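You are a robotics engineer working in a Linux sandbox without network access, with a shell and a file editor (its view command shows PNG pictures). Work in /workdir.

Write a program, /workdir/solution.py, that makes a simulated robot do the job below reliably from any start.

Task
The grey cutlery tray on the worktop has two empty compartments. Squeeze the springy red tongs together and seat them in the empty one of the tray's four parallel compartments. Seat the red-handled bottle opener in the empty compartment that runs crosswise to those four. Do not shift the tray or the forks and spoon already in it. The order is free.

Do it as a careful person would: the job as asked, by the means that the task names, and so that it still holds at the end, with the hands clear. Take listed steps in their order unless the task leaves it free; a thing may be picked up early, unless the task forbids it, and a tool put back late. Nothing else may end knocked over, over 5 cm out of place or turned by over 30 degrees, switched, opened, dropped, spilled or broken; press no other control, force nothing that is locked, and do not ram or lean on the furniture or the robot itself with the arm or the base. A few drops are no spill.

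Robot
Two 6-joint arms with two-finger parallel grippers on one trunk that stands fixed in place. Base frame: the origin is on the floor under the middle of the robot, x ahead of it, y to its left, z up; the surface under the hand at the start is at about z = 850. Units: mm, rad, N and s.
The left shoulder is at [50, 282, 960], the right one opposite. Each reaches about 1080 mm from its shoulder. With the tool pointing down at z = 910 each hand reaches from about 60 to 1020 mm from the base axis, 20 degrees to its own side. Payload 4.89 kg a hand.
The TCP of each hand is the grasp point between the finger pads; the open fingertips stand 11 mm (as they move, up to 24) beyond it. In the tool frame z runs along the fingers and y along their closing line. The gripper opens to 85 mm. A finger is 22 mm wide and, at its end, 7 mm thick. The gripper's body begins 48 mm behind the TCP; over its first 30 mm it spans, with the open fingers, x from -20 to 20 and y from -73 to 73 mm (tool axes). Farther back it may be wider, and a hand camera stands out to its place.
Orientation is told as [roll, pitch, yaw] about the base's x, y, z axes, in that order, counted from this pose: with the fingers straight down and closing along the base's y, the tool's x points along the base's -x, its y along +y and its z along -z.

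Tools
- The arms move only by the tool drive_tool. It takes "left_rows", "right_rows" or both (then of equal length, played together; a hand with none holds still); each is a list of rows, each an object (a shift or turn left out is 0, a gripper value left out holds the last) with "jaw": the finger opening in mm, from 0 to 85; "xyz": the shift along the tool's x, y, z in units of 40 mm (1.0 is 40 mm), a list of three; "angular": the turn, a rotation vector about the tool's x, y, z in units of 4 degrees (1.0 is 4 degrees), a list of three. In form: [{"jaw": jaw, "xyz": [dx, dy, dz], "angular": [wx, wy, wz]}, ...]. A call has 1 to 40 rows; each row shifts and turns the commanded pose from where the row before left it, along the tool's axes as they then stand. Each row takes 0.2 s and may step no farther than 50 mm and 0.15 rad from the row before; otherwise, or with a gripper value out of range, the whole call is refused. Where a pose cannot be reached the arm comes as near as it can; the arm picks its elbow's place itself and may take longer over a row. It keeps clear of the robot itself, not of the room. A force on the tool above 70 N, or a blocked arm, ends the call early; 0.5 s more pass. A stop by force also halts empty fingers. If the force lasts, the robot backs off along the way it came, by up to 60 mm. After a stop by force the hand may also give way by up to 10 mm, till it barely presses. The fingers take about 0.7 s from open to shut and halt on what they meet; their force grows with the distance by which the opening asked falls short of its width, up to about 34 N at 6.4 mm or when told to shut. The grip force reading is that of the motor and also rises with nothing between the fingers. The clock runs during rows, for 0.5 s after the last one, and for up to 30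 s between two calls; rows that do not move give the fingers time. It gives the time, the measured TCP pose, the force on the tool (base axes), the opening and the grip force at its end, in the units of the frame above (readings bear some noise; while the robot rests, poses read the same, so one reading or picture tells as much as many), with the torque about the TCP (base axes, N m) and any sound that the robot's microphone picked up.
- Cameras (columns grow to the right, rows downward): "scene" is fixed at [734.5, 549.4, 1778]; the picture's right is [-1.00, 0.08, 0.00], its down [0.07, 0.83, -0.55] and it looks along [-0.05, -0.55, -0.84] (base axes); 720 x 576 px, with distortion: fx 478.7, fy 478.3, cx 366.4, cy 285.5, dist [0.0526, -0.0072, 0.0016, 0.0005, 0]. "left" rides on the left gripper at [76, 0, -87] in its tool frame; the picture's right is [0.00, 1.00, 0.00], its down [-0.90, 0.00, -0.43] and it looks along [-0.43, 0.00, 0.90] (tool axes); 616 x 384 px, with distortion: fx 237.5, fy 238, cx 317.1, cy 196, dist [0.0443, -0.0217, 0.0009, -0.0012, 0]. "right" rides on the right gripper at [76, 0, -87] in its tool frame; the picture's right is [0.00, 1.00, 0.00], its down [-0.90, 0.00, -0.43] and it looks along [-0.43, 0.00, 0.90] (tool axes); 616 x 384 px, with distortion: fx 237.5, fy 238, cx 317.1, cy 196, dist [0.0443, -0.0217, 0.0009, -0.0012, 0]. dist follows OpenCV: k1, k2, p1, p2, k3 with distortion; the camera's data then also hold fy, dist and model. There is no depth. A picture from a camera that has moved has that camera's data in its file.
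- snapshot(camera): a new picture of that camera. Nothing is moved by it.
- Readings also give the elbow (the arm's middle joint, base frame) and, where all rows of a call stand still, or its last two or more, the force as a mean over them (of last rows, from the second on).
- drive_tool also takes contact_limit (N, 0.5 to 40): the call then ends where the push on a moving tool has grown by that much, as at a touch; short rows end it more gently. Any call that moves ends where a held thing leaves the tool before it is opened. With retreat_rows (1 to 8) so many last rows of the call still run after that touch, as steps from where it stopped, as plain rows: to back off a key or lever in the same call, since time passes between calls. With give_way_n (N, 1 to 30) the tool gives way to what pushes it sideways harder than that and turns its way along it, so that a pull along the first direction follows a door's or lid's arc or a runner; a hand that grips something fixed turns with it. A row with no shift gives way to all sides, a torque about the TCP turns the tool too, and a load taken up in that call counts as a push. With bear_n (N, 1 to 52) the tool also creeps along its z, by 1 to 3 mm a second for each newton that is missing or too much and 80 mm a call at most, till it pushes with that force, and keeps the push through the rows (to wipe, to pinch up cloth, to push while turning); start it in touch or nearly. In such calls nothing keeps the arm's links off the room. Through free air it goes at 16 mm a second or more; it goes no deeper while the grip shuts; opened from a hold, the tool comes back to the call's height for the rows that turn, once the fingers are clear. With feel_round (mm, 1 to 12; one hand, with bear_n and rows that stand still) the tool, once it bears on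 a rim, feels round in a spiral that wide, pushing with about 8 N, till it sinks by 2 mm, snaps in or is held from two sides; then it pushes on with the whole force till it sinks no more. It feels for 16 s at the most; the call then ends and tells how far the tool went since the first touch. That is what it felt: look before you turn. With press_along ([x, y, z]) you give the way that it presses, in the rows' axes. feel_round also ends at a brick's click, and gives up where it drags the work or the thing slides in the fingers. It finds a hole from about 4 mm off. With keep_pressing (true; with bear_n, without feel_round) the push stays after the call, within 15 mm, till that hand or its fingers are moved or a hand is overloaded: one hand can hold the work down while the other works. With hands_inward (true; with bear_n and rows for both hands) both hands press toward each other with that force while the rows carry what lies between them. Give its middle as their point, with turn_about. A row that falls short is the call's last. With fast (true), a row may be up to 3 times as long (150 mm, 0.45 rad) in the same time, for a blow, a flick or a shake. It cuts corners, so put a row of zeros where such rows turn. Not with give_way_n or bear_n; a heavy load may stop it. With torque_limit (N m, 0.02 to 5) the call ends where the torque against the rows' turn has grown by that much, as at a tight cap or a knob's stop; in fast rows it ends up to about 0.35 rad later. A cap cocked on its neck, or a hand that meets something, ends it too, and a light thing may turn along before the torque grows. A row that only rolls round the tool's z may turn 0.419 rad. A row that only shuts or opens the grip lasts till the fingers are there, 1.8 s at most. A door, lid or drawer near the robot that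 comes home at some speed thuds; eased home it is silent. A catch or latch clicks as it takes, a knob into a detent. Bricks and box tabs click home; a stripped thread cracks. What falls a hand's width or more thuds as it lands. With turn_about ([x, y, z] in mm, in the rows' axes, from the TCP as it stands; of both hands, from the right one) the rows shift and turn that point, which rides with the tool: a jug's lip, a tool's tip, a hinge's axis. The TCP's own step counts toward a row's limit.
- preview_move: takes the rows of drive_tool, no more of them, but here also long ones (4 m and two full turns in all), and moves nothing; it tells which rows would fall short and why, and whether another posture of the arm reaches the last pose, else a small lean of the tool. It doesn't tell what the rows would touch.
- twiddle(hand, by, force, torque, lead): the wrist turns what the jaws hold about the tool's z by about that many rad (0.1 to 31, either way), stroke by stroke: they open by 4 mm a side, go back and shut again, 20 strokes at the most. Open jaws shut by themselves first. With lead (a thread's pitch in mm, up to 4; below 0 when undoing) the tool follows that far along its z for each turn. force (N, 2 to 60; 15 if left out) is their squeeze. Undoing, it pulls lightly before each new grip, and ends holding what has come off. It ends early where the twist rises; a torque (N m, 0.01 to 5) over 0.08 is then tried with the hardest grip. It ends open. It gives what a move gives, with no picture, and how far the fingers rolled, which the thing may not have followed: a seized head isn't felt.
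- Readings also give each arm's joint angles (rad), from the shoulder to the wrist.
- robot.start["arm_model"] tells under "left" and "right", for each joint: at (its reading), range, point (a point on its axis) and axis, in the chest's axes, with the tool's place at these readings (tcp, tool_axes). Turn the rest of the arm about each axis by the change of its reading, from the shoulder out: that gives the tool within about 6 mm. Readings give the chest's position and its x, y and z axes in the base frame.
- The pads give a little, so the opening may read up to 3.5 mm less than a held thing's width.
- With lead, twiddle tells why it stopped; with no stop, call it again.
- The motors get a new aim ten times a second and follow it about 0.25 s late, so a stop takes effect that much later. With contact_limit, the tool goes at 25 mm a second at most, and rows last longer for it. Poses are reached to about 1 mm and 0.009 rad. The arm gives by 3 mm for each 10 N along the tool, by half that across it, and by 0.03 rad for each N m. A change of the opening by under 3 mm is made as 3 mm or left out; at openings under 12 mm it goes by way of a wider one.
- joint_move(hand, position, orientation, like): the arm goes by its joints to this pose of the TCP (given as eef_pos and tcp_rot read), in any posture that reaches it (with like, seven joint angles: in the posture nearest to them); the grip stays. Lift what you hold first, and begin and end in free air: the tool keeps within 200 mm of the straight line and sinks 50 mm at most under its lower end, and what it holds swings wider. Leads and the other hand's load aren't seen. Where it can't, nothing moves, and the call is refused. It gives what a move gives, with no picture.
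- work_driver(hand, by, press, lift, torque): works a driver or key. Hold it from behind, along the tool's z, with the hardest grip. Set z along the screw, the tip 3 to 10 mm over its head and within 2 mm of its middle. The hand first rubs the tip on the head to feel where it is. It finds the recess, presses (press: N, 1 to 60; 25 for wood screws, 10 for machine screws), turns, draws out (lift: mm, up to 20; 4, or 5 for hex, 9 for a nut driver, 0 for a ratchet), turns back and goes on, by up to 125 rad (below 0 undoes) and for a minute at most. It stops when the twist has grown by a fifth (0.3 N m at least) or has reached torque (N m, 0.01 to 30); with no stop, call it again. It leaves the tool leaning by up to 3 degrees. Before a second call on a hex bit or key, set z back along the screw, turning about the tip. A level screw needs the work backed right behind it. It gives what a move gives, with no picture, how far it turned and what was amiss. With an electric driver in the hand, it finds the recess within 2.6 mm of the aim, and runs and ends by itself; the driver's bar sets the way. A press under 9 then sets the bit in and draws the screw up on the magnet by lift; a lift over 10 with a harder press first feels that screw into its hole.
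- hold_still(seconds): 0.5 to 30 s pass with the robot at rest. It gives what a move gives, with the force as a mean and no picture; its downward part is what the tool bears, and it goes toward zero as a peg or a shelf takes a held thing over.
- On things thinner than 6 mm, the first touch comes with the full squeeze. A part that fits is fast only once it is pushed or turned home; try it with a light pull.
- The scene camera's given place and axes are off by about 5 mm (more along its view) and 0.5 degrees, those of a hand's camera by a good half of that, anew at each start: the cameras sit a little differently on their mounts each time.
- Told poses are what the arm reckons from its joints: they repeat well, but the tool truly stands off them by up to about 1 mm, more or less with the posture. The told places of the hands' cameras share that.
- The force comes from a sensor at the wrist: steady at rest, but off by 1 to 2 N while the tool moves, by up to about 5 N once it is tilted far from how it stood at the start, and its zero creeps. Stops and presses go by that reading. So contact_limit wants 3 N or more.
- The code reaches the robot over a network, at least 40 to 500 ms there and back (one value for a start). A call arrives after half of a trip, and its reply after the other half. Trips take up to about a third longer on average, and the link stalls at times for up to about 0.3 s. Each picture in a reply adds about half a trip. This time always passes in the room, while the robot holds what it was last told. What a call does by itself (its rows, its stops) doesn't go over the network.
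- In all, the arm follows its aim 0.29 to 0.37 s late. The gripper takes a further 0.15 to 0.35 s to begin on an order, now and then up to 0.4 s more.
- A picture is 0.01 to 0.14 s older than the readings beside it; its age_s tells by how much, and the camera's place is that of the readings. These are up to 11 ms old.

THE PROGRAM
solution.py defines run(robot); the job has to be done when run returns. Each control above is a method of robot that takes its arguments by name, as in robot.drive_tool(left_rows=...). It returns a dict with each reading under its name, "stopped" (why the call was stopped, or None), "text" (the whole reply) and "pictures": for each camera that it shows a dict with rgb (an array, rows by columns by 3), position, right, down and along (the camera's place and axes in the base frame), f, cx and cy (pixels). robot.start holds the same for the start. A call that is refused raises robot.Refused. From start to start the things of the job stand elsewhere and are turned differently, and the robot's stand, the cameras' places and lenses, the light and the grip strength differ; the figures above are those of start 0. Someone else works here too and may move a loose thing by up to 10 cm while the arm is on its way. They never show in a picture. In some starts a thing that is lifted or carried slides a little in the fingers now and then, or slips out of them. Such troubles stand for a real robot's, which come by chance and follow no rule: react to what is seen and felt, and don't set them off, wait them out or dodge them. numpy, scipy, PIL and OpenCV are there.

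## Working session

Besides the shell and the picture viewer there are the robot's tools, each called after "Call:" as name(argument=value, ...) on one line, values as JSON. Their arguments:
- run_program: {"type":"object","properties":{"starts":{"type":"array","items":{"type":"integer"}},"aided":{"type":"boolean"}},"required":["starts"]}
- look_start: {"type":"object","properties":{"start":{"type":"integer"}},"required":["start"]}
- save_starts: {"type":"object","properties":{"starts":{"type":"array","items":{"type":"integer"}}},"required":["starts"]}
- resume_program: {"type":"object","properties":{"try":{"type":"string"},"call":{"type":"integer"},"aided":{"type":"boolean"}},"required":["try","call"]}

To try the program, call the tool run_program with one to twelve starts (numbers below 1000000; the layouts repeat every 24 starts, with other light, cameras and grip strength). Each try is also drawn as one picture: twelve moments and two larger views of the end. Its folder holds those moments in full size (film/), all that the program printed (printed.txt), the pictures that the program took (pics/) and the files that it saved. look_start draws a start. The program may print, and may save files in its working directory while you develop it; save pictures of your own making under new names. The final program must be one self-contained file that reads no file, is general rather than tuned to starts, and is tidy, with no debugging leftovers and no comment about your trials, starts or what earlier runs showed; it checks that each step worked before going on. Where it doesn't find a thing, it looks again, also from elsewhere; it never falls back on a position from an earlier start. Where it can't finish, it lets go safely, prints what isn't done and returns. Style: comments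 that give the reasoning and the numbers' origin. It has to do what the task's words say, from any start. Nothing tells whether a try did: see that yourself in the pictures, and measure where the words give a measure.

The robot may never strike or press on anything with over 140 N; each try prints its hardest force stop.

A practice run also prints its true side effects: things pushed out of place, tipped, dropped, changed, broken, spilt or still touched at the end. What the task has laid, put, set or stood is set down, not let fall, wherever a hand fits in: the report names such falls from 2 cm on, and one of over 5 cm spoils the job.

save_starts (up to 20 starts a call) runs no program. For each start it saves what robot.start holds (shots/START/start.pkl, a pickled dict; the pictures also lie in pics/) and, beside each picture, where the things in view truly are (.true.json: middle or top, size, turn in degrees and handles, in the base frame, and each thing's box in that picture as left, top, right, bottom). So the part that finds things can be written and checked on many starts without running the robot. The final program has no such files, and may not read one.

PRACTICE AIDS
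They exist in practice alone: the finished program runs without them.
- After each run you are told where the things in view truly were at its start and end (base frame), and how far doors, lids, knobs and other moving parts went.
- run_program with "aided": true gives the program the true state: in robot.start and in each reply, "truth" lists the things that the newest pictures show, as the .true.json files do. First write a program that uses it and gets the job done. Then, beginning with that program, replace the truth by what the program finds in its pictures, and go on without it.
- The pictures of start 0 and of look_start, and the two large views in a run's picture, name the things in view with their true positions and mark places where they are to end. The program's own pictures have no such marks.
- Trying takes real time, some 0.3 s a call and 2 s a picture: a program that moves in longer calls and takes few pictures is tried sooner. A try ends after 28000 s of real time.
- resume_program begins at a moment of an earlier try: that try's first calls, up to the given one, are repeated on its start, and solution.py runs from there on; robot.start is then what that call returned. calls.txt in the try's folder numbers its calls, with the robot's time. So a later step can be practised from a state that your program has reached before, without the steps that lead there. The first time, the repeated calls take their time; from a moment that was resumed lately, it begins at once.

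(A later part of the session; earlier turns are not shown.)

Call:
run_program(starts=[112,113,114,115,116,117,118,119,120,121,122,123])

```text
start 112: the program ran to its end; ended at 328 s after 129 calls; force stops 0; side effects: none; picture: runs/031_start112/film.png
truly, at the start (base frame, mm): tongs middle [615.0, -236.0, 865.0], turned 0.0 degrees; cutlery tray top [677.0, -122.0, 854.0], turned -90.0 degrees; bottle opener middle [562.0, 213.0, 862.0], turned 161.0 degrees; cutlery tray top [848.0, -20.0, 854.0], turned -90.0 degrees; tumbler middle [715.0, -340.0, 896.0], turned -90.0 degrees; mug middle [725.0, -510.0, 897.0], turned -110.0 degrees; toaster browning dial middle [821.0, -400.0, 888.0], turned to 100.0 degrees (shut 0.0, open 250.0); toaster cancel button middle [825.0, -340.0, 888.0], slid to -0.0 (shut 0.0, open 2.0); toaster lever middle [931.0, -370.0, 976.0], slid to -0.0 (shut 0.0, open 76.0); toaster middle [962.0, -370.0, 945.0], turned -90.0 degrees; fork middle [665.0, 96.0, 865.0], turned 0.0 degrees; mug middle [730.0, -690.0, 897.0], turned -75.0 degrees; fork middle [687.0, 68.0, 865.0], turned 0.0 degrees; cereal bowl middle [760.0, 270.0, 884.0], turned -90.0 degrees; fork middle [659.0, 0.0, 865.0], turned 0.0 degrees; fork middle [695.0, 28.0, 865.0], turned 0.0 degrees
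truly, at the end (base frame, mm): tongs middle [678.0, -132.0, 869.0], turned 177.0 degrees; cutlery tray top [678.0, -122.0, 854.0], turned -90.0 degrees; bottle opener middle [849.0, -21.0, 866.0], turned -90.0 degrees; cutlery tray top [849.0, -20.0, 854.0], turned -90.0 degrees; mug middle [725.0, -510.0, 897.0], turned -110.0 degrees; sponge middle [730.0, 430.0, 866.0]; tumbler middle [716.0, -346.0, 896.0], turned -90.0 degrees; slice of bread middle [709.0, 660.0, 863.0]; mug middle [730.0, -690.0, 897.0], turned -75.0 degrees; side plate middle [710.0, 660.0, 860.0], turned -90.0 degrees; cereal bowl middle [760.0, 270.0, 884.0], turned -90.0 degrees; toaster browning dial middle [821.0, -400.0, 888.0], turned to 100.0 degrees (shut 0.0, open 250.0); toaster cancel button middle [825.0, -340.0, 888.0], slid to -0.0 (shut 0.0, open 2.0)
truly, parts that move: toaster browning dial turns from 0 (shut) to 250 (open) degrees: 100 at the start, 100 to 100 on the way, 100 at the end; toaster cancel button slides from 0 (shut) to 2 (open) mm: -0 at the start, -0 to -0 on the way, -0 at the end; toaster lever slides from 0 (shut) to 76 (open) mm: -0 at the start, -0 to -0 on the way, -0 at the end; kettle switch turns from 0 (shut) to 14 (open) degrees: 0 at the start, 0 to 0 on the way, 0 at the end; dial turns from 0 (shut) to 355 (open) degrees: 0 at the start, 0 to 0 on the way, 0 at the end
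Looking again: the tongs no longer lay where seen.
tongs: seated
bottle opener: seated

start 113: the program ran to its end; ended at 264 s after 106 calls; force stops 0; side effects: none; picture: runs/031_start113/film.png
truly, at the start (base frame, mm): tongs middle [553.0, -311.0, 865.0], turned -58.0 degrees; cutlery tray top [727.0, -72.0, 854.0], turned -90.0 degrees; bottle opener middle [534.0, 376.0, 862.0], turned -62.0 degrees; cutlery tray top [898.0, 30.0, 854.0], turned -90.0 degrees; fork middle [715.0, 146.0, 865.0], turned 0.0 degrees; tumbler middle [765.0, -290.0, 896.0], turned -90.0 degrees; fork middle [737.0, 118.0, 865.0], turned 0.0 degrees; fork middle [709.0, 50.0, 865.0], turned 0.0 degrees; cereal bowl middle [810.0, 320.0, 884.0], turned -90.0 degrees; fork middle [745.0, 78.0, 865.0], turned 0.0 degrees; cutlery tray middle [760.0, 30.0, 875.0], turned -90.0 degrees; mug middle [775.0, -460.0, 897.0], turned -110.0 degrees; spoon middle [715.0, -3.0, 863.0], turned 2.0 degrees
truly, at the end (base frame, mm): tongs middle [728.0, -59.0, 869.0], turned -1.0 degrees; cutlery tray top [728.0, -72.0, 854.0], turned -90.0 degrees; bottle opener middle [899.0, 58.0, 865.0], turned 89.0 degrees; cutlery tray top [899.0, 31.0, 854.0], turned -90.0 degrees; mug middle [775.0, -460.0, 897.0], turned -110.0 degrees; sponge middle [780.0, 480.0, 866.0]; mug middle [780.0, -640.0, 897.0], turned -75.0 degrees; tumbler middle [765.0, -290.0, 896.0], turned -90.0 degrees; cereal bowl middle [810.0, 320.0, 884.0], turned -90.0 degrees; slice of bread middle [759.0, 710.0, 863.0]
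truly, parts that move: toaster cancel button slides from 0 (shut) to 2 (open) mm: -0 at the start, -0 to -0 on the way, -0 at the end; toaster browning dial turns from 0 (shut) to 250 (open) degrees: 100 at the start, 100 to 100 on the way, 100 at the end; top right drawer slides from 0 (shut) to 400 (open) mm: 0 at the start, 0 to 0 on the way, 0 at the end; toaster lever slides from 0 (shut) to 76 (open) mm: -0 at the start, -0 to -0 on the way, -0 at the end; top left drawer slides from 0 (shut) to 400 (open) mm: 0 at the start, 0 to 0 on the way, 0 at the end; dial turns from 0 (shut) to 355 (open) degrees: 0 at the start, 0 to 0 on the way, 0 at the end
Looking again: the tongs no longer lay where seen.
tongs: seated
bottle opener: seated

start 114: the program ran to its end; ended at 247 s after 88 calls; force stops 0; side effects: none; picture: runs/031_start114/film.png
truly, at the start (base frame, mm): tongs middle [461.0, -390.0, 865.0], turned 65.0 degrees; cutlery tray top [677.0, -172.0, 854.0], turned -90.0 degrees; bottle opener middle [538.0, 317.0, 862.0], turned 22.0 degrees; cutlery tray top [848.0, -70.0, 854.0], turned -90.0 degrees; fork middle [665.0, 46.0, 865.0], turned 0.0 degrees; cereal bowl middle [760.0, 220.0, 884.0], turned -90.0 degrees; tumbler middle [715.0, -390.0, 896.0], turned -90.0 degrees; fork middle [687.0, 18.0, 865.0], turned 0.0 degrees; spoon middle [665.0, -103.0, 863.0], turned 2.0 degrees; fork middle [659.0, -50.0, 865.0], turned 0.0 degrees; fork middle [695.0, -22.0, 865.0], turned 0.0 degrees; cutlery tray middle [710.0, -70.0, 875.0], turned -90.0 degrees; sponge middle [730.0, 380.0, 866.0]; toaster cancel button middle [825.0, -390.0, 888.0], slid to -0.0 (shut 0.0, open 2.0); mug middle [725.0, -560.0, 897.0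], turned -110.0 degrees; toaster browning dial middle [821.0, -450.0, 888.0], turned to 100.0 degrees (shut 0.0, open 250.0)
truly, at the end (base frame, mm): tongs middle [678.0, -182.0, 869.0], turned 176.0 degrees; cutlery tray top [678.0, -172.0, 854.0], turned -90.0 degrees; bottle opener middle [851.0, -72.0, 866.0], turned -89.0 degrees; cutlery tray top [849.0, -70.0, 854.0], turned -90.0 degrees; tumbler middle [715.0, -390.0, 896.0], turned -90.0 degrees; mug middle [725.0, -560.0, 897.0], turned -110.0 degrees; sponge middle [730.0, 380.0, 866.0]; slice of bread middle [709.0, 610.0, 863.0]; side plate middle [710.0, 610.0, 860.0], turned -90.0 degrees; toaster browning dial middle [821.0, -450.0, 888.0], turned to 100.0 degrees (shut 0.0, open 250.0); toaster cancel button middle [825.0, -390.0, 888.0], slid to -0.0 (shut 0.0, open 2.0); mug middle [730.0, -740.0, 897.0], turned -75.0 degrees; cereal bowl middle [760.0, 220.0, 884.0], turned -90.0 degrees
truly, parts that move: toaster cancel button slides from 0 (shut) to 2 (open) mm: -0 at the start, -0 to -0 on the way, -0 at the end; toaster browning dial turns from 0 (shut) to 250 (open) degrees: 100 at the start, 100 to 100 on the way, 100 at the end; toaster lever slides from 0 (shut) to 76 (open) mm: -0 at the start, -0 to -0 on the way, -0 at the end; top left drawer slides from 0 (shut) to 400 (open) mm: 0 at the start, 0 to 0 on the way, 0 at the end; dial turns from 0 (shut) to 355 (open) degrees: 0 at the start, 0 to 0 on the way, 0 at the end
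tongs: seated
bottle opener: seated

start 115: the program ran to its end; ended at 226 s after 88 calls; force stops 0; side effects: none; picture: runs/031_start115/film.png
truly, at the start (base frame, mm): tongs middle [588.0, -366.0, 865.0], turned 67.0 degrees; cutlery tray top [791.0, 102.0, 854.0], turned 99.0 degrees; bottle opener middle [511.0, 294.0, 862.0], turned -62.0 degrees; cutlery tray top [639.0, -27.0, 854.0], turned 99.0 degrees; cereal bowl middle [810.0, 320.0, 884.0], turned -90.0 degrees; spoon middle [814.0, 36.0, 863.0], turned -169.0 degrees; cutlery tray middle [775.0, -4.0, 875.0], turned 99.0 degrees; tumbler middle [765.0, -290.0, 896.0], turned -90.0 degrees; fork middle [829.0, -15.0, 865.0], turned -171.0 degrees; fork middle [798.0, -49.0, 865.0], turned -171.0 degrees; sponge middle [780.0, 480.0, 866.0]; fork middle [812.0, -87.0, 865.0], turned -171.0 degrees; fork middle [839.0, -111.0, 865.0], turned -171.0 degrees; dish brush middle [935.0, 340.0, 870.0], turned -87.0 degrees; top left drawer middle [692.0, 378.0, 689.0], slid to 0.0 (shut 0.0, open 400.0)
truly, at the end (base frame, mm): tongs middle [790.0, 112.0, 869.0], turned 6.0 degrees; cutlery tray top [792.0, 102.0, 854.0], turned 99.0 degrees; bottle opener middle [640.0, -29.0, 866.0], turned -81.0 degrees; cutlery tray top [640.0, -26.0, 854.0], turned 99.0 degrees; mug middle [775.0, -460.0, 897.0], turned -110.0 degrees; sponge middle [780.0, 480.0, 866.0]; mug middle [780.0, -640.0, 897.0], turned -75.0 degrees; tumbler middle [765.0, -290.0, 896.0], turned -90.0 degrees; cereal bowl middle [810.0, 320.0, 884.0], turned -90.0 degrees
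truly, parts that move: top left drawer slides from 0 (shut) to 400 (open) mm: 0 at the start, 0 to 0 on the way, 0 at the end; toaster cancel button slides from 0 (shut) to 2 (open) mm: -0 at the start, -0 to -0 on the way, -0 at the end; toaster lever slides from 0 (shut) to 76 (open) mm: -0 at the start, -0 to -0 on the way, -0 at the end; toaster browning dial turns from 0 (shut) to 250 (open) degrees: 100 at the start, 100 to 100 on the way, 100 at the end; kettle switch turns from 0 (shut) to 14 (open) degrees: 0 at the start, 0 to 0 on the way, 0 at the end
tongs: seated
bottle opener: seated

start 116: the program ran to its end; ended at 379 s after 150 calls; force stops 0; side effects: none; picture: runs/031_start116/film.png
truly, at the start (base frame, mm): tongs middle [513.0, -477.0, 865.0], turned 93.0 degrees; cutlery tray top [570.0, -136.0, 854.0], turned -87.0 degrees; bottle opener middle [625.0, 295.0, 862.0], turned -98.0 degrees; cutlery tray top [736.0, -27.0, 854.0], turned -87.0 degrees; tumbler middle [715.0, -390.0, 896.0], turned -90.0 degrees; mug middle [725.0, -560.0, 897.0], turned -110.0 degrees; fork middle [548.0, 81.0, 865.0], turned 3.0 degrees; toaster browning dial middle [822.0, -450.0, 888.0], turned to 100.0 degrees (shut 0.0, open 250.0); toaster cancel button middle [825.0, -390.0, 888.0], slid to -0.0 (shut 0.0, open 2.0); fork middle [571.0, 54.0, 865.0], turned 3.0 degrees; fork middle [581.0, 14.0, 865.0], turned 3.0 degrees; fork middle [546.0, -15.0, 865.0], turned 3.0 degrees; cutlery tray middle [598.0, -33.0, 875.0], turned -87.0 degrees; toaster lever middle [931.0, -420.0, 976.0], slid to -0.0 (shut 0.0, open 76.0); cereal bowl middle [760.0, 220.0, 884.0], turned -90.0 degrees; spoon middle [555.0, -68.0, 863.0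], turned 5.0 degrees
truly, at the end (base frame, mm): tongs middle [571.0, -146.0, 869.0], turned 179.0 degrees; cutlery tray top [571.0, -136.0, 854.0], turned -87.0 degrees; bottle opener middle [736.0, -25.0, 866.0], turned -88.0 degrees; cutlery tray top [737.0, -27.0, 854.0], turned -87.0 degrees; tumbler middle [715.0, -390.0, 896.0], turned -90.0 degrees; mug middle [725.0, -560.0, 897.0], turned -110.0 degrees; sponge middle [730.0, 380.0, 866.0]; slice of bread middle [709.0, 610.0, 863.0]; side plate middle [710.0, 610.0, 860.0], turned -90.0 degrees; toaster browning dial middle [822.0, -450.0, 888.0], turned to 100.0 degrees (shut 0.0, open 250.0); toaster cancel button middle [825.0, -390.0, 888.0], slid to -0.0 (shut 0.0, open 2.0); mug middle [730.0, -740.0, 897.0], turned -75.0 degrees; cereal bowl middle [760.0, 220.0, 884.0], turned -90.0 degrees
truly, parts that move: toaster browning dial turns from 0 (shut) to 250 (open) degrees: 100 at the start, 100 to 100 on the way, 100 at the end; toaster cancel button slides from 0 (shut) to 2 (open) mm: -0 at the start, -0 to -0 on the way, -0 at the end; toaster lever slides from 0 (shut) to 76 (open) mm: -0 at the start, -0 to -0 on the way, -0 at the end; kettle switch turns from 0 (shut) to 14 (open) degrees: 0 at the start, 0 to 0 on the way, 0 at the end; kettle lid turns from 0 (shut) to 82 (open) degrees: -0 at the start, -0 to -0 on the way, -0 at the end
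Looking again: something was in the way to the tongs.
Looking again: the right arm was stopped: stopped in row 5 (right hand): the held thing left the tool; the commanded pose is now the measured one.
Looking again: the tongs tipped in the fingers.
tongs: seated
bottle opener: seated

start 117: the program ran to its end; ended at 264 s after 114 calls; force stops 0; side effects: none; picture: runs/031_start117/film.png
truly, at the start (base frame, mm): tongs middle [516.0, -286.0, 865.0], turned 119.0 degrees; cutlery tray top [587.0, 149.0, 854.0], turned 87.0 degrees; bottle opener middle [416.0, 445.0, 862.0], turned 101.0 degrees; cutlery tray top [411.0, 55.0, 854.0], turned 87.0 degrees; fork middle [588.0, -69.0, 865.0], turned 177.0 degrees; fork middle [568.0, -40.0, 865.0], turned 177.0 degrees; sponge middle [680.0, 480.0, 866.0]; fork middle [562.0, 0.0, 865.0], turned 177.0 degrees; fork middle [599.0, 27.0, 865.0], turned 177.0 degrees; cutlery tray middle [549.0, 49.0, 875.0], turned 87.0 degrees; cereal bowl middle [710.0, 320.0, 884.0], turned -90.0 degrees; spoon middle [596.0, 80.0, 863.0], turned 179.0 degrees; tumbler middle [665.0, -290.0, 896.0], turned -90.0 degrees; sink plug middle [810.0, 530.0, 863.0], turned -90.0 degrees; slice of bread middle [659.0, 710.0, 863.0]; side plate middle [660.0, 710.0, 860.0], turned -90.0 degrees
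truly, at the end (base frame, mm): tongs middle [588.0, 137.0, 871.0], turned 176.0 degrees; cutlery tray top [587.0, 149.0, 854.0], turned 87.0 degrees; bottle opener middle [415.0, 29.0, 865.0], turned 88.0 degrees; cutlery tray top [411.0, 55.0, 854.0], turned 87.0 degrees; mug middle [675.0, -460.0, 897.0], turned -110.0 degrees; sponge middle [680.0, 480.0, 866.0]; mug middle [680.0, -640.0, 897.0], turned -75.0 degrees; tumbler middle [665.0, -290.0, 896.0], turned -90.0 degrees; cereal bowl middle [710.0, 320.0, 884.0], turned -90.0 degrees; slice of bread middle [659.0, 710.0, 863.0]; side plate middle [660.0, 710.0, 860.0], turned -90.0 degrees; toaster cancel button middle [775.0, -290.0, 888.0], slid to -0.0 (shut 0.0, open 2.0); sink plug middle [810.0, 530.0, 863.0], turned -90.0 degrees
truly, parts that move: toaster cancel button slides from 0 (shut) to 2 (open) mm: -0 at the start, -0 to -0 on the way, -0 at the end; toaster browning dial turns from 0 (shut) to 250 (open) degrees: 100 at the start, 100 to 100 on the way, 100 at the end; toaster lever slides from 0 (shut) to 76 (open) mm: -0 at the start, -0 to -0 on the way, -0 at the end; top right drawer slides from 0 (shut) to 400 (open) mm: 0 at the start, 0 to 0 on the way, 0 at the end; top left drawer slides from 0 (shut) to 400 (open) mm: 0 at the start, 0 to 0 on the way, 0 at the end; kettle switch turns from 0 (shut) to 14 (open) degrees: 0 at the start, 0 to 0 on the way, 0 at the end
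Looking again: the tongs tipped in the fingers.
Looking again: the bottle opener slipped out.
tongs: seated
bottle opener: seated

start 118: the program ran to its end; ended at 246 s after 87 calls; force stops 0; side effects: none; picture: runs/031_start118/film.png
truly, at the start (base frame, mm): tongs middle [606.0, -523.0, 865.0], turned -94.0 degrees; cutlery tray top [685.0, -28.0, 854.0], turned 54.0 degrees; bottle opener middle [598.0, 273.0, 862.0], turned -95.0 degrees; cutlery tray top [487.0, -12.0, 854.0], turned 54.0 degrees; fork middle [568.0, -213.0, 865.0], turned 144.0 degrees; tumbler middle [715.0, -390.0, 896.0], turned -90.0 degrees; fork middle [566.0, -177.0, 865.0], turned 144.0 degrees; fork middle [583.0, -140.0, 865.0], turned 144.0 degrees; fork middle [629.0, -138.0, 865.0], turned 144.0 degrees; cereal bowl middle [760.0, 220.0, 884.0], turned -90.0 degrees; cutlery tray middle [599.0, -92.0, 875.0], turned 54.0 degrees; mug middle [725.0, -560.0, 897.0], turned -110.0 degrees; toaster cancel button middle [825.0, -390.0, 888.0], slid to -0.0 (shut 0.0, open 2.0); spoon middle [655.0, -91.0, 863.0], turned 146.0 degrees; toaster browning dial middle [822.0, -450.0, 888.0], turned to 100.0 degrees (shut 0.0, open 250.0); sponge middle [730.0, 380.0, 866.0]
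truly, at the end (base frame, mm): tongs middle [692.0, -19.0, 869.0], turned -40.0 degrees; cutlery tray top [686.0, -28.0, 854.0], turned 54.0 degrees; bottle opener middle [487.0, -13.0, 866.0], turned -126.0 degrees; cutlery tray top [487.0, -12.0, 854.0], turned 54.0 degrees; tumbler middle [715.0, -390.0, 896.0], turned -90.0 degrees; mug middle [725.0, -560.0, 897.0], turned -110.0 degrees; sponge middle [730.0, 380.0, 866.0]; slice of bread middle [709.0, 610.0, 863.0]; side plate middle [710.0, 610.0, 860.0], turned -90.0 degrees; fork middle [568.0, -213.0, 865.0], turned 144.0 degrees; fork middle [567.0, -177.0, 865.0], turned 144.0 degrees; toaster browning dial middle [822.0, -450.0, 888.0], turned to 100.0 degrees (shut 0.0, open 250.0); toaster cancel button middle [825.0, -390.0, 888.0], slid to -0.0 (shut 0.0, open 2.0); mug middle [730.0, -740.0, 897.0], turned -75.0 degrees; fork middle [584.0, -140.0, 865.0], turned 144.0 degrees; cereal bowl middle [760.0, 220.0, 884.0], turned -90.0 degrees
truly, parts that move: toaster cancel button slides from 0 (shut) to 2 (open) mm: -0 at the start, -0 to -0 on the way, -0 at the end; toaster browning dial turns from 0 (shut) to 250 (open) degrees: 100 at the start, 100 to 100 on the way, 100 at the end; toaster lever slides from 0 (shut) to 76 (open) mm: -0 at the start, -0 to -0 on the way, -0 at the end
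tongs: seated
bottle opener: seated

start 119: the program ran to its end; ended at 224 s after 85 calls; force stops 0; side effects: none; picture: runs/031_start119/film.png
truly, at the start (base frame, mm): tongs middle [486.0, -426.0, 865.0], turned 96.0 degrees; cutlery tray top [561.0, 132.0, 854.0], turned 85.0 degrees; bottle opener middle [406.0, 399.0, 862.0], turned 66.0 degrees; cutlery tray top [382.0, 46.0, 854.0], turned 85.0 degrees; fork middle [553.0, -86.0, 865.0], turned 175.0 degrees; fork middle [534.0, -56.0, 865.0], turned 175.0 degrees; tumbler middle [665.0, -290.0, 896.0], turned -90.0 degrees; fork middle [530.0, -15.0, 865.0], turned 175.0 degrees; fork middle [568.0, 9.0, 865.0], turned 175.0 degrees; cutlery tray middle [519.0, 34.0, 875.0], turned 85.0 degrees; spoon middle [567.0, 63.0, 863.0], turned 177.0 degrees; toaster cancel button middle [775.0, -290.0, 888.0], slid to -0.0 (shut 0.0, open 2.0); cereal bowl middle [710.0, 320.0, 884.0], turned -90.0 degrees; toaster browning dial middle [771.0, -350.0, 888.0], turned to 100.0 degrees (shut 0.0, open 250.0); mug middle [675.0, -460.0, 897.0], turned -110.0 degrees; toaster lever middle [881.0, -320.0, 976.0], slid to -0.0 (shut 0.0, open 76.0)
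truly, at the end (base frame, mm): tongs middle [561.0, 120.0, 869.0], turned 174.0 degrees; cutlery tray top [561.0, 132.0, 854.0], turned 85.0 degrees; bottle opener middle [381.0, 48.0, 866.0], turned 85.0 degrees; cutlery tray top [381.0, 46.0, 854.0], turned 85.0 degrees; mug middle [675.0, -460.0, 897.0], turned -110.0 degrees; mug middle [680.0, -640.0, 897.0], turned -75.0 degrees; tumbler middle [665.0, -290.0, 896.0], turned -90.0 degrees; cereal bowl middle [710.0, 320.0, 884.0], turned -90.0 degrees; toaster browning dial middle [771.0, -350.0, 888.0], turned to 100.0 degrees (shut 0.0, open 250.0); side plate middle [660.0, 710.0, 860.0], turned -90.0 degrees; toaster cancel button middle [775.0, -290.0, 888.0], slid to -0.0 (shut 0.0, open 2.0); kettle switch middle [813.0, -628.0, 888.0], turned to 0.0 degrees (shut 0.0, open 14.0)
truly, parts that move: toaster cancel button slides from 0 (shut) to 2 (open) mm: -0 at the start, -0 to -0 on the way, -0 at the end; toaster browning dial turns from 0 (shut) to 250 (open) degrees: 100 at the start, 100 to 100 on the way, 100 at the end; toaster lever slides from 0 (shut) to 76 (open) mm: -0 at the start, -0 to -0 on the way, -0 at the end; kettle switch turns from 0 (shut) to 14 (open) degrees: 0 at the start, 0 to 0 on the way, 0 at the end; top right drawer slides from 0 (shut) to 400 (open) mm: 0 at the start, 0 to 0 on the way, 0 at the end; top left drawer slides from 0 (shut) to 400 (open) mm: 0 at the start, 0 to 0 on the way, 0 at the end
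tongs: seated
bottle opener: seated

start 120: the program ran to its end; ended at 293 s after 106 calls; force stops 0; side effects: none; picture: runs/031_start120/film.png
truly, at the start (base frame, mm): tongs middle [622.0, -396.0, 865.0], turned 111.0 degrees; cutlery tray top [825.0, 62.0, 854.0], turned 79.0 degrees; bottle opener middle [625.0, 356.0, 862.0], turned -98.0 degrees; cutlery tray top [638.0, -6.0, 854.0], turned 79.0 degrees; fork middle [779.0, -123.0, 865.0], turned 169.0 degrees; fork middle [779.0, -82.0, 865.0], turned 169.0 degrees; fork middle [795.0, -154.0, 865.0], turned 169.0 degrees; cutlery tray middle [773.0, -32.0, 875.0], turned 79.0 degrees; tumbler middle [765.0, -340.0, 896.0], turned -90.0 degrees; cereal bowl middle [810.0, 270.0, 884.0], turned -90.0 degrees; fork middle [819.0, -61.0, 865.0], turned 169.0 degrees; spoon middle [823.0, -8.0, 863.0], turned 171.0 degrees; sponge middle [780.0, 430.0, 866.0]
truly, at the end (base frame, mm): tongs middle [826.0, 71.0, 869.0], turned -14.0 degrees; cutlery tray top [825.0, 62.0, 854.0], turned 79.0 degrees; bottle opener middle [635.0, -7.0, 865.0], turned -102.0 degrees; cutlery tray top [637.0, -5.0, 854.0], turned 79.0 degrees; mug middle [775.0, -510.0, 897.0], turned -110.0 degrees; tumbler middle [765.0, -340.0, 896.0], turned -90.0 degrees; sponge middle [780.0, 430.0, 866.0]; slice of bread middle [759.0, 660.0, 863.0]; side plate middle [760.0, 660.0, 860.0], turned -90.0 degrees; mug middle [780.0, -690.0, 897.0], turned -75.0 degrees
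truly, parts that move: toaster cancel button slides from 0 (shut) to 2 (open) mm: -0 at the start, -0 to -0 on the way, -0 at the end; toaster browning dial turns from 0 (shut) to 250 (open) degrees: 100 at the start, 100 to 100 on the way, 100 at the end; toaster lever slides from 0 (shut) to 76 (open) mm: -0 at the start, -0 to -0 on the way, -0 at the end; kettle lid turns from 0 (shut) to 82 (open) degrees: -0 at the start, -0 to -0 on the way, -0 at the end; kettle switch turns from 0 (shut) to 14 (open) degrees: 0 at the start, 0 to 0 on the way, 0 at the end; top right drawer slides from 0 (shut) to 400 (open) mm: 0 at the start, 0 to 0 on the way, 0 at the end
Looking again: the bottle opener no longer lay where seen.
tongs: seated
bottle opener: seated

start 121: the program ran to its end; ended at 272 s after 106 calls; force stops 0; side effects: none; picture: runs/031_start121/film.png
truly, at the start (base frame, mm): tongs middle [698.0, -251.0, 865.0], turned 0.0 degrees; cutlery tray top [649.0, 65.0, 854.0], turned 87.0 degrees; bottle opener middle [547.0, 262.0, 862.0], turned -102.0 degrees; cutlery tray top [472.0, -27.0, 854.0], turned 87.0 degrees; cereal bowl middle [760.0, 220.0, 884.0], turned -90.0 degrees; sponge middle [730.0, 380.0, 866.0]; fork middle [648.0, -154.0, 865.0], turned 177.0 degrees; fork middle [628.0, -124.0, 865.0], turned 177.0 degrees; fork middle [622.0, -84.0, 865.0], turned 177.0 degrees; cutlery tray middle [610.0, -35.0, 875.0], turned 87.0 degrees; fork middle [660.0, -58.0, 865.0], turned 177.0 degrees; tumbler middle [715.0, -390.0, 896.0], turned -90.0 degrees; spoon middle [657.0, -5.0, 863.0], turned 179.0 degrees; dish brush middle [885.0, 240.0, 870.0], turned -87.0 degrees; sink plug middle [860.0, 430.0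, 863.0], turned -90.0 degrees; top left drawer middle [642.0, 278.0, 689.0], slid to 0.0 (shut 0.0, open 400.0)
truly, at the end (base frame, mm): tongs middle [650.0, 75.0, 869.0], turned -7.0 degrees; cutlery tray top [649.0, 65.0, 854.0], turned 87.0 degrees; bottle opener middle [470.0, -28.0, 866.0], turned -92.0 degrees; cutlery tray top [473.0, -27.0, 854.0], turned 87.0 degrees; tumbler middle [715.0, -390.0, 896.0], turned -90.0 degrees; mug middle [725.0, -560.0, 897.0], turned -110.0 degrees; sponge middle [730.0, 380.0, 866.0]; slice of bread middle [709.0, 610.0, 863.0]; side plate middle [710.0, 610.0, 860.0], turned -90.0 degrees; toaster browning dial middle [821.0, -450.0, 888.0], turned to 100.0 degrees (shut 0.0, open 250.0); toaster cancel button middle [825.0, -390.0, 888.0], slid to -0.0 (shut 0.0, open 2.0); mug middle [730.0, -740.0, 897.0], turned -75.0 degrees; fork middle [648.0, -154.0, 865.0], turned 177.0 degrees; cereal bowl middle [760.0, 220.0, 884.0], turned -90.0 degrees
truly, parts that move: top left drawer slides from 0 (shut) to 400 (open) mm: 0 at the start, 0 to 0 on the way, 0 at the end; toaster cancel button slides from 0 (shut) to 2 (open) mm: -0 at the start, -0 to -0 on the way, -0 at the end; toaster lever slides from 0 (shut) to 76 (open) mm: -0 at the start, -0 to -0 on the way, -0 at the end; toaster browning dial turns from 0 (shut) to 250 (open) degrees: 100 at the start, 100 to 100 on the way, 100 at the end; dial turns from 0 (shut) to 355 (open) degrees: 0 at the start, 0 to 0 on the way, 0 at the end
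Looking again: something was in the way to the tongs.
tongs: seated
bottle opener: seated

start 122: the program ran to its end; ended at 209 s after 86 calls; force stops 0; side effects: none; picture: runs/031_start122/film.png
truly, at the start (base frame, mm): tongs middle [453.0, -273.0, 865.0], turned -146.0 degrees; cutlery tray top [627.0, -122.0, 854.0], turned -90.0 degrees; bottle opener middle [520.0, 408.0, 862.0], turned 14.0 degrees; cutlery tray top [798.0, -20.0, 854.0], turned -90.0 degrees; cereal bowl middle [710.0, 270.0, 884.0], turned -90.0 degrees; sponge middle [680.0, 430.0, 866.0]; tumbler middle [665.0, -340.0, 896.0], turned -90.0 degrees; fork middle [615.0, 96.0, 865.0], turned 0.0 degrees; spoon middle [615.0, -53.0, 863.0], turned 2.0 degrees; fork middle [637.0, 68.0, 865.0], turned 0.0 degrees; dish brush middle [835.0, 290.0, 870.0], turned -87.0 degrees; cutlery tray middle [660.0, -20.0, 875.0], turned -90.0 degrees; fork middle [609.0, 0.0, 865.0], turned 0.0 degrees; sink plug middle [810.0, 480.0, 863.0], turned -90.0 degrees; toaster cancel button middle [775.0, -340.0, 888.0], slid to -0.0 (shut 0.0, open 2.0); fork middle [645.0, 28.0, 865.0], turned 0.0 degrees
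truly, at the end (base frame, mm): tongs middle [629.0, -133.0, 870.0], turned 177.0 degrees; cutlery tray top [628.0, -122.0, 854.0], turned -90.0 degrees; bottle opener middle [800.0, -10.0, 866.0], turned -90.0 degrees; cutlery tray top [799.0, -20.0, 854.0], turned -90.0 degrees; mug middle [675.0, -510.0, 897.0], turned -110.0 degrees; sponge middle [680.0, 430.0, 866.0]; tumbler middle [665.0, -340.0, 896.0], turned -90.0 degrees; mug middle [680.0, -690.0, 897.0], turned -75.0 degrees; slice of bread middle [659.0, 660.0, 863.0]; side plate middle [660.0, 660.0, 860.0], turned -90.0 degrees; toaster browning dial middle [771.0, -400.0, 888.0], turned to 100.0 degrees (shut 0.0, open 250.0); cereal bowl middle [710.0, 270.0, 884.0], turned -90.0 degrees; toaster cancel button middle [775.0, -340.0, 888.0], slid to -0.0 (shut 0.0, open 2.0); sink plug middle [810.0, 480.0, 863.0], turned -90.0 degrees; toaster lever middle [881.0, -370.0, 976.0], slid to -0.0 (shut 0.0, open 76.0)
truly, parts that move: toaster cancel button slides from 0 (shut) to 2 (open) mm: -0 at the start, -0 to -0 on the way, -0 at the end; toaster browning dial turns from 0 (shut) to 250 (open) degrees: 100 at the start, 100 to 100 on the way, 100 at the end; toaster lever slides from 0 (shut) to 76 (open) mm: -0 at the start, -0 to -0 on the way, -0 at the end; dial turns from 0 (shut) to 355 (open) degrees: 0 at the start, 0 to 0 on the way, 0 at the end; spray bottle trigger turns from 0 (shut) to 20 (open) degrees: -0 at the start, -0 to -0 on the way, -0 at the end
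tongs: seated
bottle opener: seated

start 123: the program ran to its end; ended at 289 s after 108 calls; force stops 0; side effects: none; picture: runs/031_start123/film.png
truly, at the start (base frame, mm): tongs middle [525.0, -363.0, 865.0], turned -16.0 degrees; cutlery tray top [613.0, 112.0, 854.0], turned 99.0 degrees; bottle opener middle [456.0, 419.0, 862.0], turned -71.0 degrees; cutlery tray top [460.0, -15.0, 854.0], turned 99.0 degrees; fork middle [658.0, -102.0, 865.0], turned -171.0 degrees; sponge middle [730.0, 430.0, 866.0]; fork middle [632.0, -78.0, 865.0], turned -171.0 degrees; fork middle [618.0, -39.0, 865.0], turned -171.0 degrees; cereal bowl middle [760.0, 270.0, 884.0], turned -90.0 degrees; tumbler middle [715.0, -340.0, 896.0], turned -90.0 degrees; fork middle [649.0, -6.0, 865.0], turned -171.0 degrees; cutlery tray middle [596.0, 6.0, 875.0], turned 99.0 degrees; spoon middle [635.0, 45.0, 863.0], turned -169.0 degrees; toaster cancel button middle [825.0, -340.0, 888.0], slid to -0.0 (shut 0.0, open 2.0); sink plug middle [860.0, 480.0, 863.0], turned -90.0 degrees; slice of bread middle [709.0, 660.0, 863.0]
truly, at the end (base frame, mm): tongs middle [614.0, 101.0, 869.0], turned -172.0 degrees; cutlery tray top [613.0, 112.0, 854.0], turned 99.0 degrees; bottle opener middle [460.0, -18.0, 866.0], turned -81.0 degrees; cutlery tray top [459.0, -16.0, 854.0], turned 99.0 degrees; mug middle [725.0, -510.0, 897.0], turned -110.0 degrees; sponge middle [730.0, 430.0, 866.0]; tumbler middle [715.0, -340.0, 896.0], turned -90.0 degrees; slice of bread middle [709.0, 660.0, 863.0]; mug middle [730.0, -690.0, 897.0], turned -75.0 degrees; side plate middle [710.0, 660.0, 860.0], turned -90.0 degrees; toaster browning dial middle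 [821.0, -400.0, 888.0], turned to 100.0 degrees (shut 0.0, open 250.0); cereal bowl middle [760.0, 270.0, 884.0], turned -90.0 degrees; toaster cancel button middle [825.0, -340.0, 888.0], slid to -0.0 (shut 0.0, open 2.0)
truly, parts that move: toaster cancel button slides from 0 (shut) to 2 (open) mm: -0 at the start, -0 to -0 on the way, -0 at the end; top right drawer slides from 0 (shut) to 400 (open) mm: 0 at the start, 0 to 0 on the way, 0 at the end; toaster browning dial turns from 0 (shut) to 250 (open) degrees: 100 at the start, 100 to 100 on the way, 100 at the end; toaster lever slides from 0 (shut) to 76 (open) mm: -0 at the start, -0 to -0 on the way, -0 at the end; top left drawer slides from 0 (shut) to 400 (open) mm: 0 at the start, 0 to 0 on the way, 0 at the end
Looking again: the tongs no longer lay where seen.
tongs: seated
bottle opener: seated
```

```bash
cd /workdir/runs; for s in 112 116 117 121; do echo == $s; grep -v " tray \|survey\|confirm \[\|seated\|held -\?[0-9.]* -\?[0-4]\.[0-9]* 0.9" 031_start$s/notes.txt | sed 's/stopped in row/r/; s/\[92.7 0.0 17.3\]\[180.0 -17.2 0.0\]//' | cut -c1-135 | awk -v s=$s 's==117 || $1<75'; done; grep -h "plan.* -10.00" 031_*/notes.txt | sed 's/.*lift/lift/' | cut -c1-50 | tr '\n' ';'
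```

```text
== 112
14 t32 sight ton [487.3 -250.1 865.0][0.000 0.000 -0.048] 0.97 
14 t32 plan right 98.00  54 lift 1020.00 room 25.01 [102.0 -159.0 869.0][0.0 0.0 90.0]s-0.033
19 t49 TROUBLE confirm the tongs no longer lay where seen
28 t68 sight ton [439.0 -183.2 865.0][0.0 0.0 -8.4] 0.98 
34 t81 sight ton [439.2 -183.6 865.0][0.0 0.0 -8.4] 1.00 
34 t81 plan right 64.00 [58.7 0.0 17.3][180.0 -17.2 0.0] 47 lift 1020.00 room 17.34 None
40 t101 jaw 0 14.00 29.10 [0.9 -0.3 2.5]
42 t103 held -0.50 -0.50 1.00 
44 t110 held -0.75 0.50 1.00 
46 t112 held -1.75 -1.00 1.00 
47 t121 stop 14 [681.4 -248.8 895.4] r 38 (right hand): the forc [-0.3 -0.7 -0.8]
48 t124 lay_down 
56 t140 sight ton [740.0 -248.6 865.0][0.0 0.0 -179.3] 0.99 
56 t140 plan right 98.00 [92.2 -2.8 18.5][-171.0 -17.0 -2.6] 54 lift 1020.00 room 11.09 [102.0 93.0 869.0][0.0 0.0 -90.0]s-0.033
62 t161 jaw 0 12.80 28.10 [-0.8 -0.7 3.1]
64 t163 held -0.25 9.50 1.00 
66 t166 held -0.75 9.00 0.99 
69 t169 held -0.50 9.00 0.99 
71 t171 held -0.25 9.50 1.00 
73 t182 lowered dz 0.18 [708.7 -20.0] -90.12
== 116
14 t33 sight ton [534.4 -601.3 865.0][0.0 0.0 93.0] 1.00 
14 t33 plan right 98.00  54 lift 1020.00 room 94.12 [102.0 93.0 869.0][0.0 0.0 -90.0]s-0.033
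18 t51 stop 5 [530.3 -513.3 896.0] r 25 (right hand): the forc [0.0 1.2 0.8]
19 t54 TROUBLE pick something was in the way to the tongs
27 t68 sight ton [568.7 -675.2 865.0][0.0 0.0 102.9] 1.00 
33 t81 sight ton [569.2 -675.0 865.0][0.0 0.0 102.8] 1.00 
33 t81 plan right 98.00  54 lift 1020.00 room 70.88 [102.0 93.0 869.0][0.0 0.0 -90.0]s-0.033
39 t100 jaw 0 12.80 34.90 [-0.8 0.9 3.4]
40 t101 stop None [548.8 -584.1 1018.3] r 5 (right hand): the held  [-0.500 0.400 -0.200]
40 t101 TROUBLE put_in_tray the right arm was stopped: r 5 (right hand): the held thi
48 t116 sight ton [579.3 -675.3 865.0][0.0 0.0 105.1] 1.00 
48 t116 plan right 98.00  54 lift 1020.00 room 70.15 [102.0 93.0 869.0][0.0 0.0 -90.0]s-0.033
54 t137 jaw 0 12.80 34.60 [-0.7 1.3 4.0]
56 t139 held 1.25 11.50 0.99 
58 t142 held 0.50 10.50 1.00 
61 t146 held -6.25 20.50 0.98 
61 t146 TROUBLE check_hold the tongs tipped in the fingers
62 t146 held -6.25 20.50 0.98 
64 t149 held -5.50 25.00 0.97 
66 t153 held -7.00 31.00 0.97 
68 t170 stop 14 [529.5 -507.1 891.3] r 34 (right hand): the forc [0.0 0.1 2.2]
69 t172 lay_down 
== 117
15 t30 sight ton [590.1 -389.3 865.0][0.0 0.0 119.0] 0.99 
15 t30 plan right 98.00 [92.2 2.8 18.5][171.0 -17.0 2.6] 54 lift 1020.00 room 13.43 [102.0 -159.0 869.0][0.0 0.0 90.0]s-0.033
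21 t48 jaw 0 12.70 44.20 [0.8 0.3 1.8]
23 t50 held 3.00 47.00 0.94 
23 t50 TROUBLE check_hold the tongs tipped in the fingers
24 t50 held 3.00 47.00 0.94 
26 t53 held -2.00 51.50 0.94 
28 t55 held -1.50 51.50 0.95 
30 t71 stop 14 [519.0 -260.8 998.4] r 31 (right hand): the forc [0.2 -0.5 -0.8]
31 t72 lay_down 
39 t86 sight ton [594.0 -402.3 865.0][0.0 0.0 118.1] 0.99 
45 t99 sight ton [593.6 -401.9 865.0][0.0 0.0 118.1] 0.99 
45 t99 plan right 98.00 [92.2 2.8 18.5][171.0 -17.0 2.6] 54 lift 1020.00 room 16.17 [102.0 -159.0 869.0][0.0 0.0 90.0]s-0.033
51 t118 jaw 0 12.70 45.20 [0.5 -0.3 1.0]
61 t137 stop 9 [619.0 142.2 888.9] r 36 (right hand): the forc [-0.4 0.4 0.6]
61 t137 lowered dz 1.18 [549.7 48.6] 87.54
64 t143 jaw 36 36.50 2.30 [-0.4 0.6 -1.5]
80 t179 sight ton [714.2 142.2 877.9][1.9 0.9 177.4]s-0.022 0.95 
86 t194 sight bot [416.0 443.1 861.5][0.0 0.0 101.3] 0.97 
86 t194 plan left -10.00 [-10.0 0.0 16.4][180.0 0.0 0.0] 37 lift 947.00 room 167.71 [0.0 138.0 865.5][0.0 0.0 0.0]
92 t217 jaw 0 20.70 44.90 [-0.100 0.200 -0.300]
98 t229 stop 9 [410.0 44.7 983.6] r 5 (left hand): the held t [-0.300 0.200 -0.500]
99 t231 TROUBLE check_hold the bottle opener slipped out
107 t245 sight bot [413.9 26.7 861.5][0.0 0.0 89.0] 1.00 
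113 t257 sight ton [714.1 142.1 878.8][1.8 0.8 177.4]s-0.022 0.95 
== 121
14 t30 sight ton [572.0 -265.9 865.0][0.000 0.000 0.138] 0.97 
14 t30 plan right 98.00  54 lift 1020.00 room 24.33 [102.0 93.0 869.0][0.0 0.0 -90.0]s-0.033
19 t52 stop 5 [656.9 -265.5 902.5] r 23 (right hand): the forc [0.3 -0.6 0.7]
20 t55 TROUBLE pick something was in the way to the tongs
28 t71 sight ton [667.3 -236.7 865.0][0.0 0.0 -11.3] 0.94 
34 t84 sight ton [666.9 -236.5 865.0][0.0 0.0 -11.3] 0.93 
34 t84 plan right 98.00 [92.2 -2.8 18.5][-171.0 -17.0 -2.6] 54 lift 1020.00 room 20.78 [102.0 93.0 869.0][0.0 0.0 -90.0]s-0.033
40 t106 jaw 0 12.80 27.10 [0.8 -0.5 -0.1]
42 t108 held 0.00 -2.00 1.00 
50 t126 stop 9 [615.3 61.8 887.6] r 36 (right hand): the forc [1.1 -0.3 0.3]
50 t126 lowered dz -0.12 [609.7 -34.5] 86.58
53 t133 jaw 36 35.90 0.00 [0.8 -0.9 0.1]
62 t153 sight ton [523.8 75.4 875.4][-0.6 0.2 -5.0]s-0.039 0.97 
lift 967.00 room 21.63 [0.0 138.0 865.5][0.0 0.0 0;lift 944.00 room 112.20 [0.0 138.0 865.5][0.0 0.0 ;lift 917.00 room 163.11 [0.0 138.0 865.5][0.0 0.0 ;lift 986.00 room 22.59 [0.0 138.0 865.5][0.0 0.0 0;lift 947.00 room 167.71 [0.0 138.0 865.5][0.0 0.0 ;lift 971.00 room 51.16 [0.0 138.0 865.5][0.0 0.0 1;lift 917.00 room 132.52 [0.0 138.0 865.5][0.0 0.0 ;lift 944.00 room 60.87 [0.0 138.0 865.5][0.0 0.0 1;lift 968.00 room 12.34 [0.0 138.0 865.5][0.0 0.0 1;lift 917.00 room 95.96 [0.0 138.0 865.5][0.0 0.0 1;lift 947.00 room 74.84 [0.0 138.0 865.5][0.0 0.0 0;lift 944.00 room 145.94 [0.0 138.0 865.5][0.0 0.0 ;
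```

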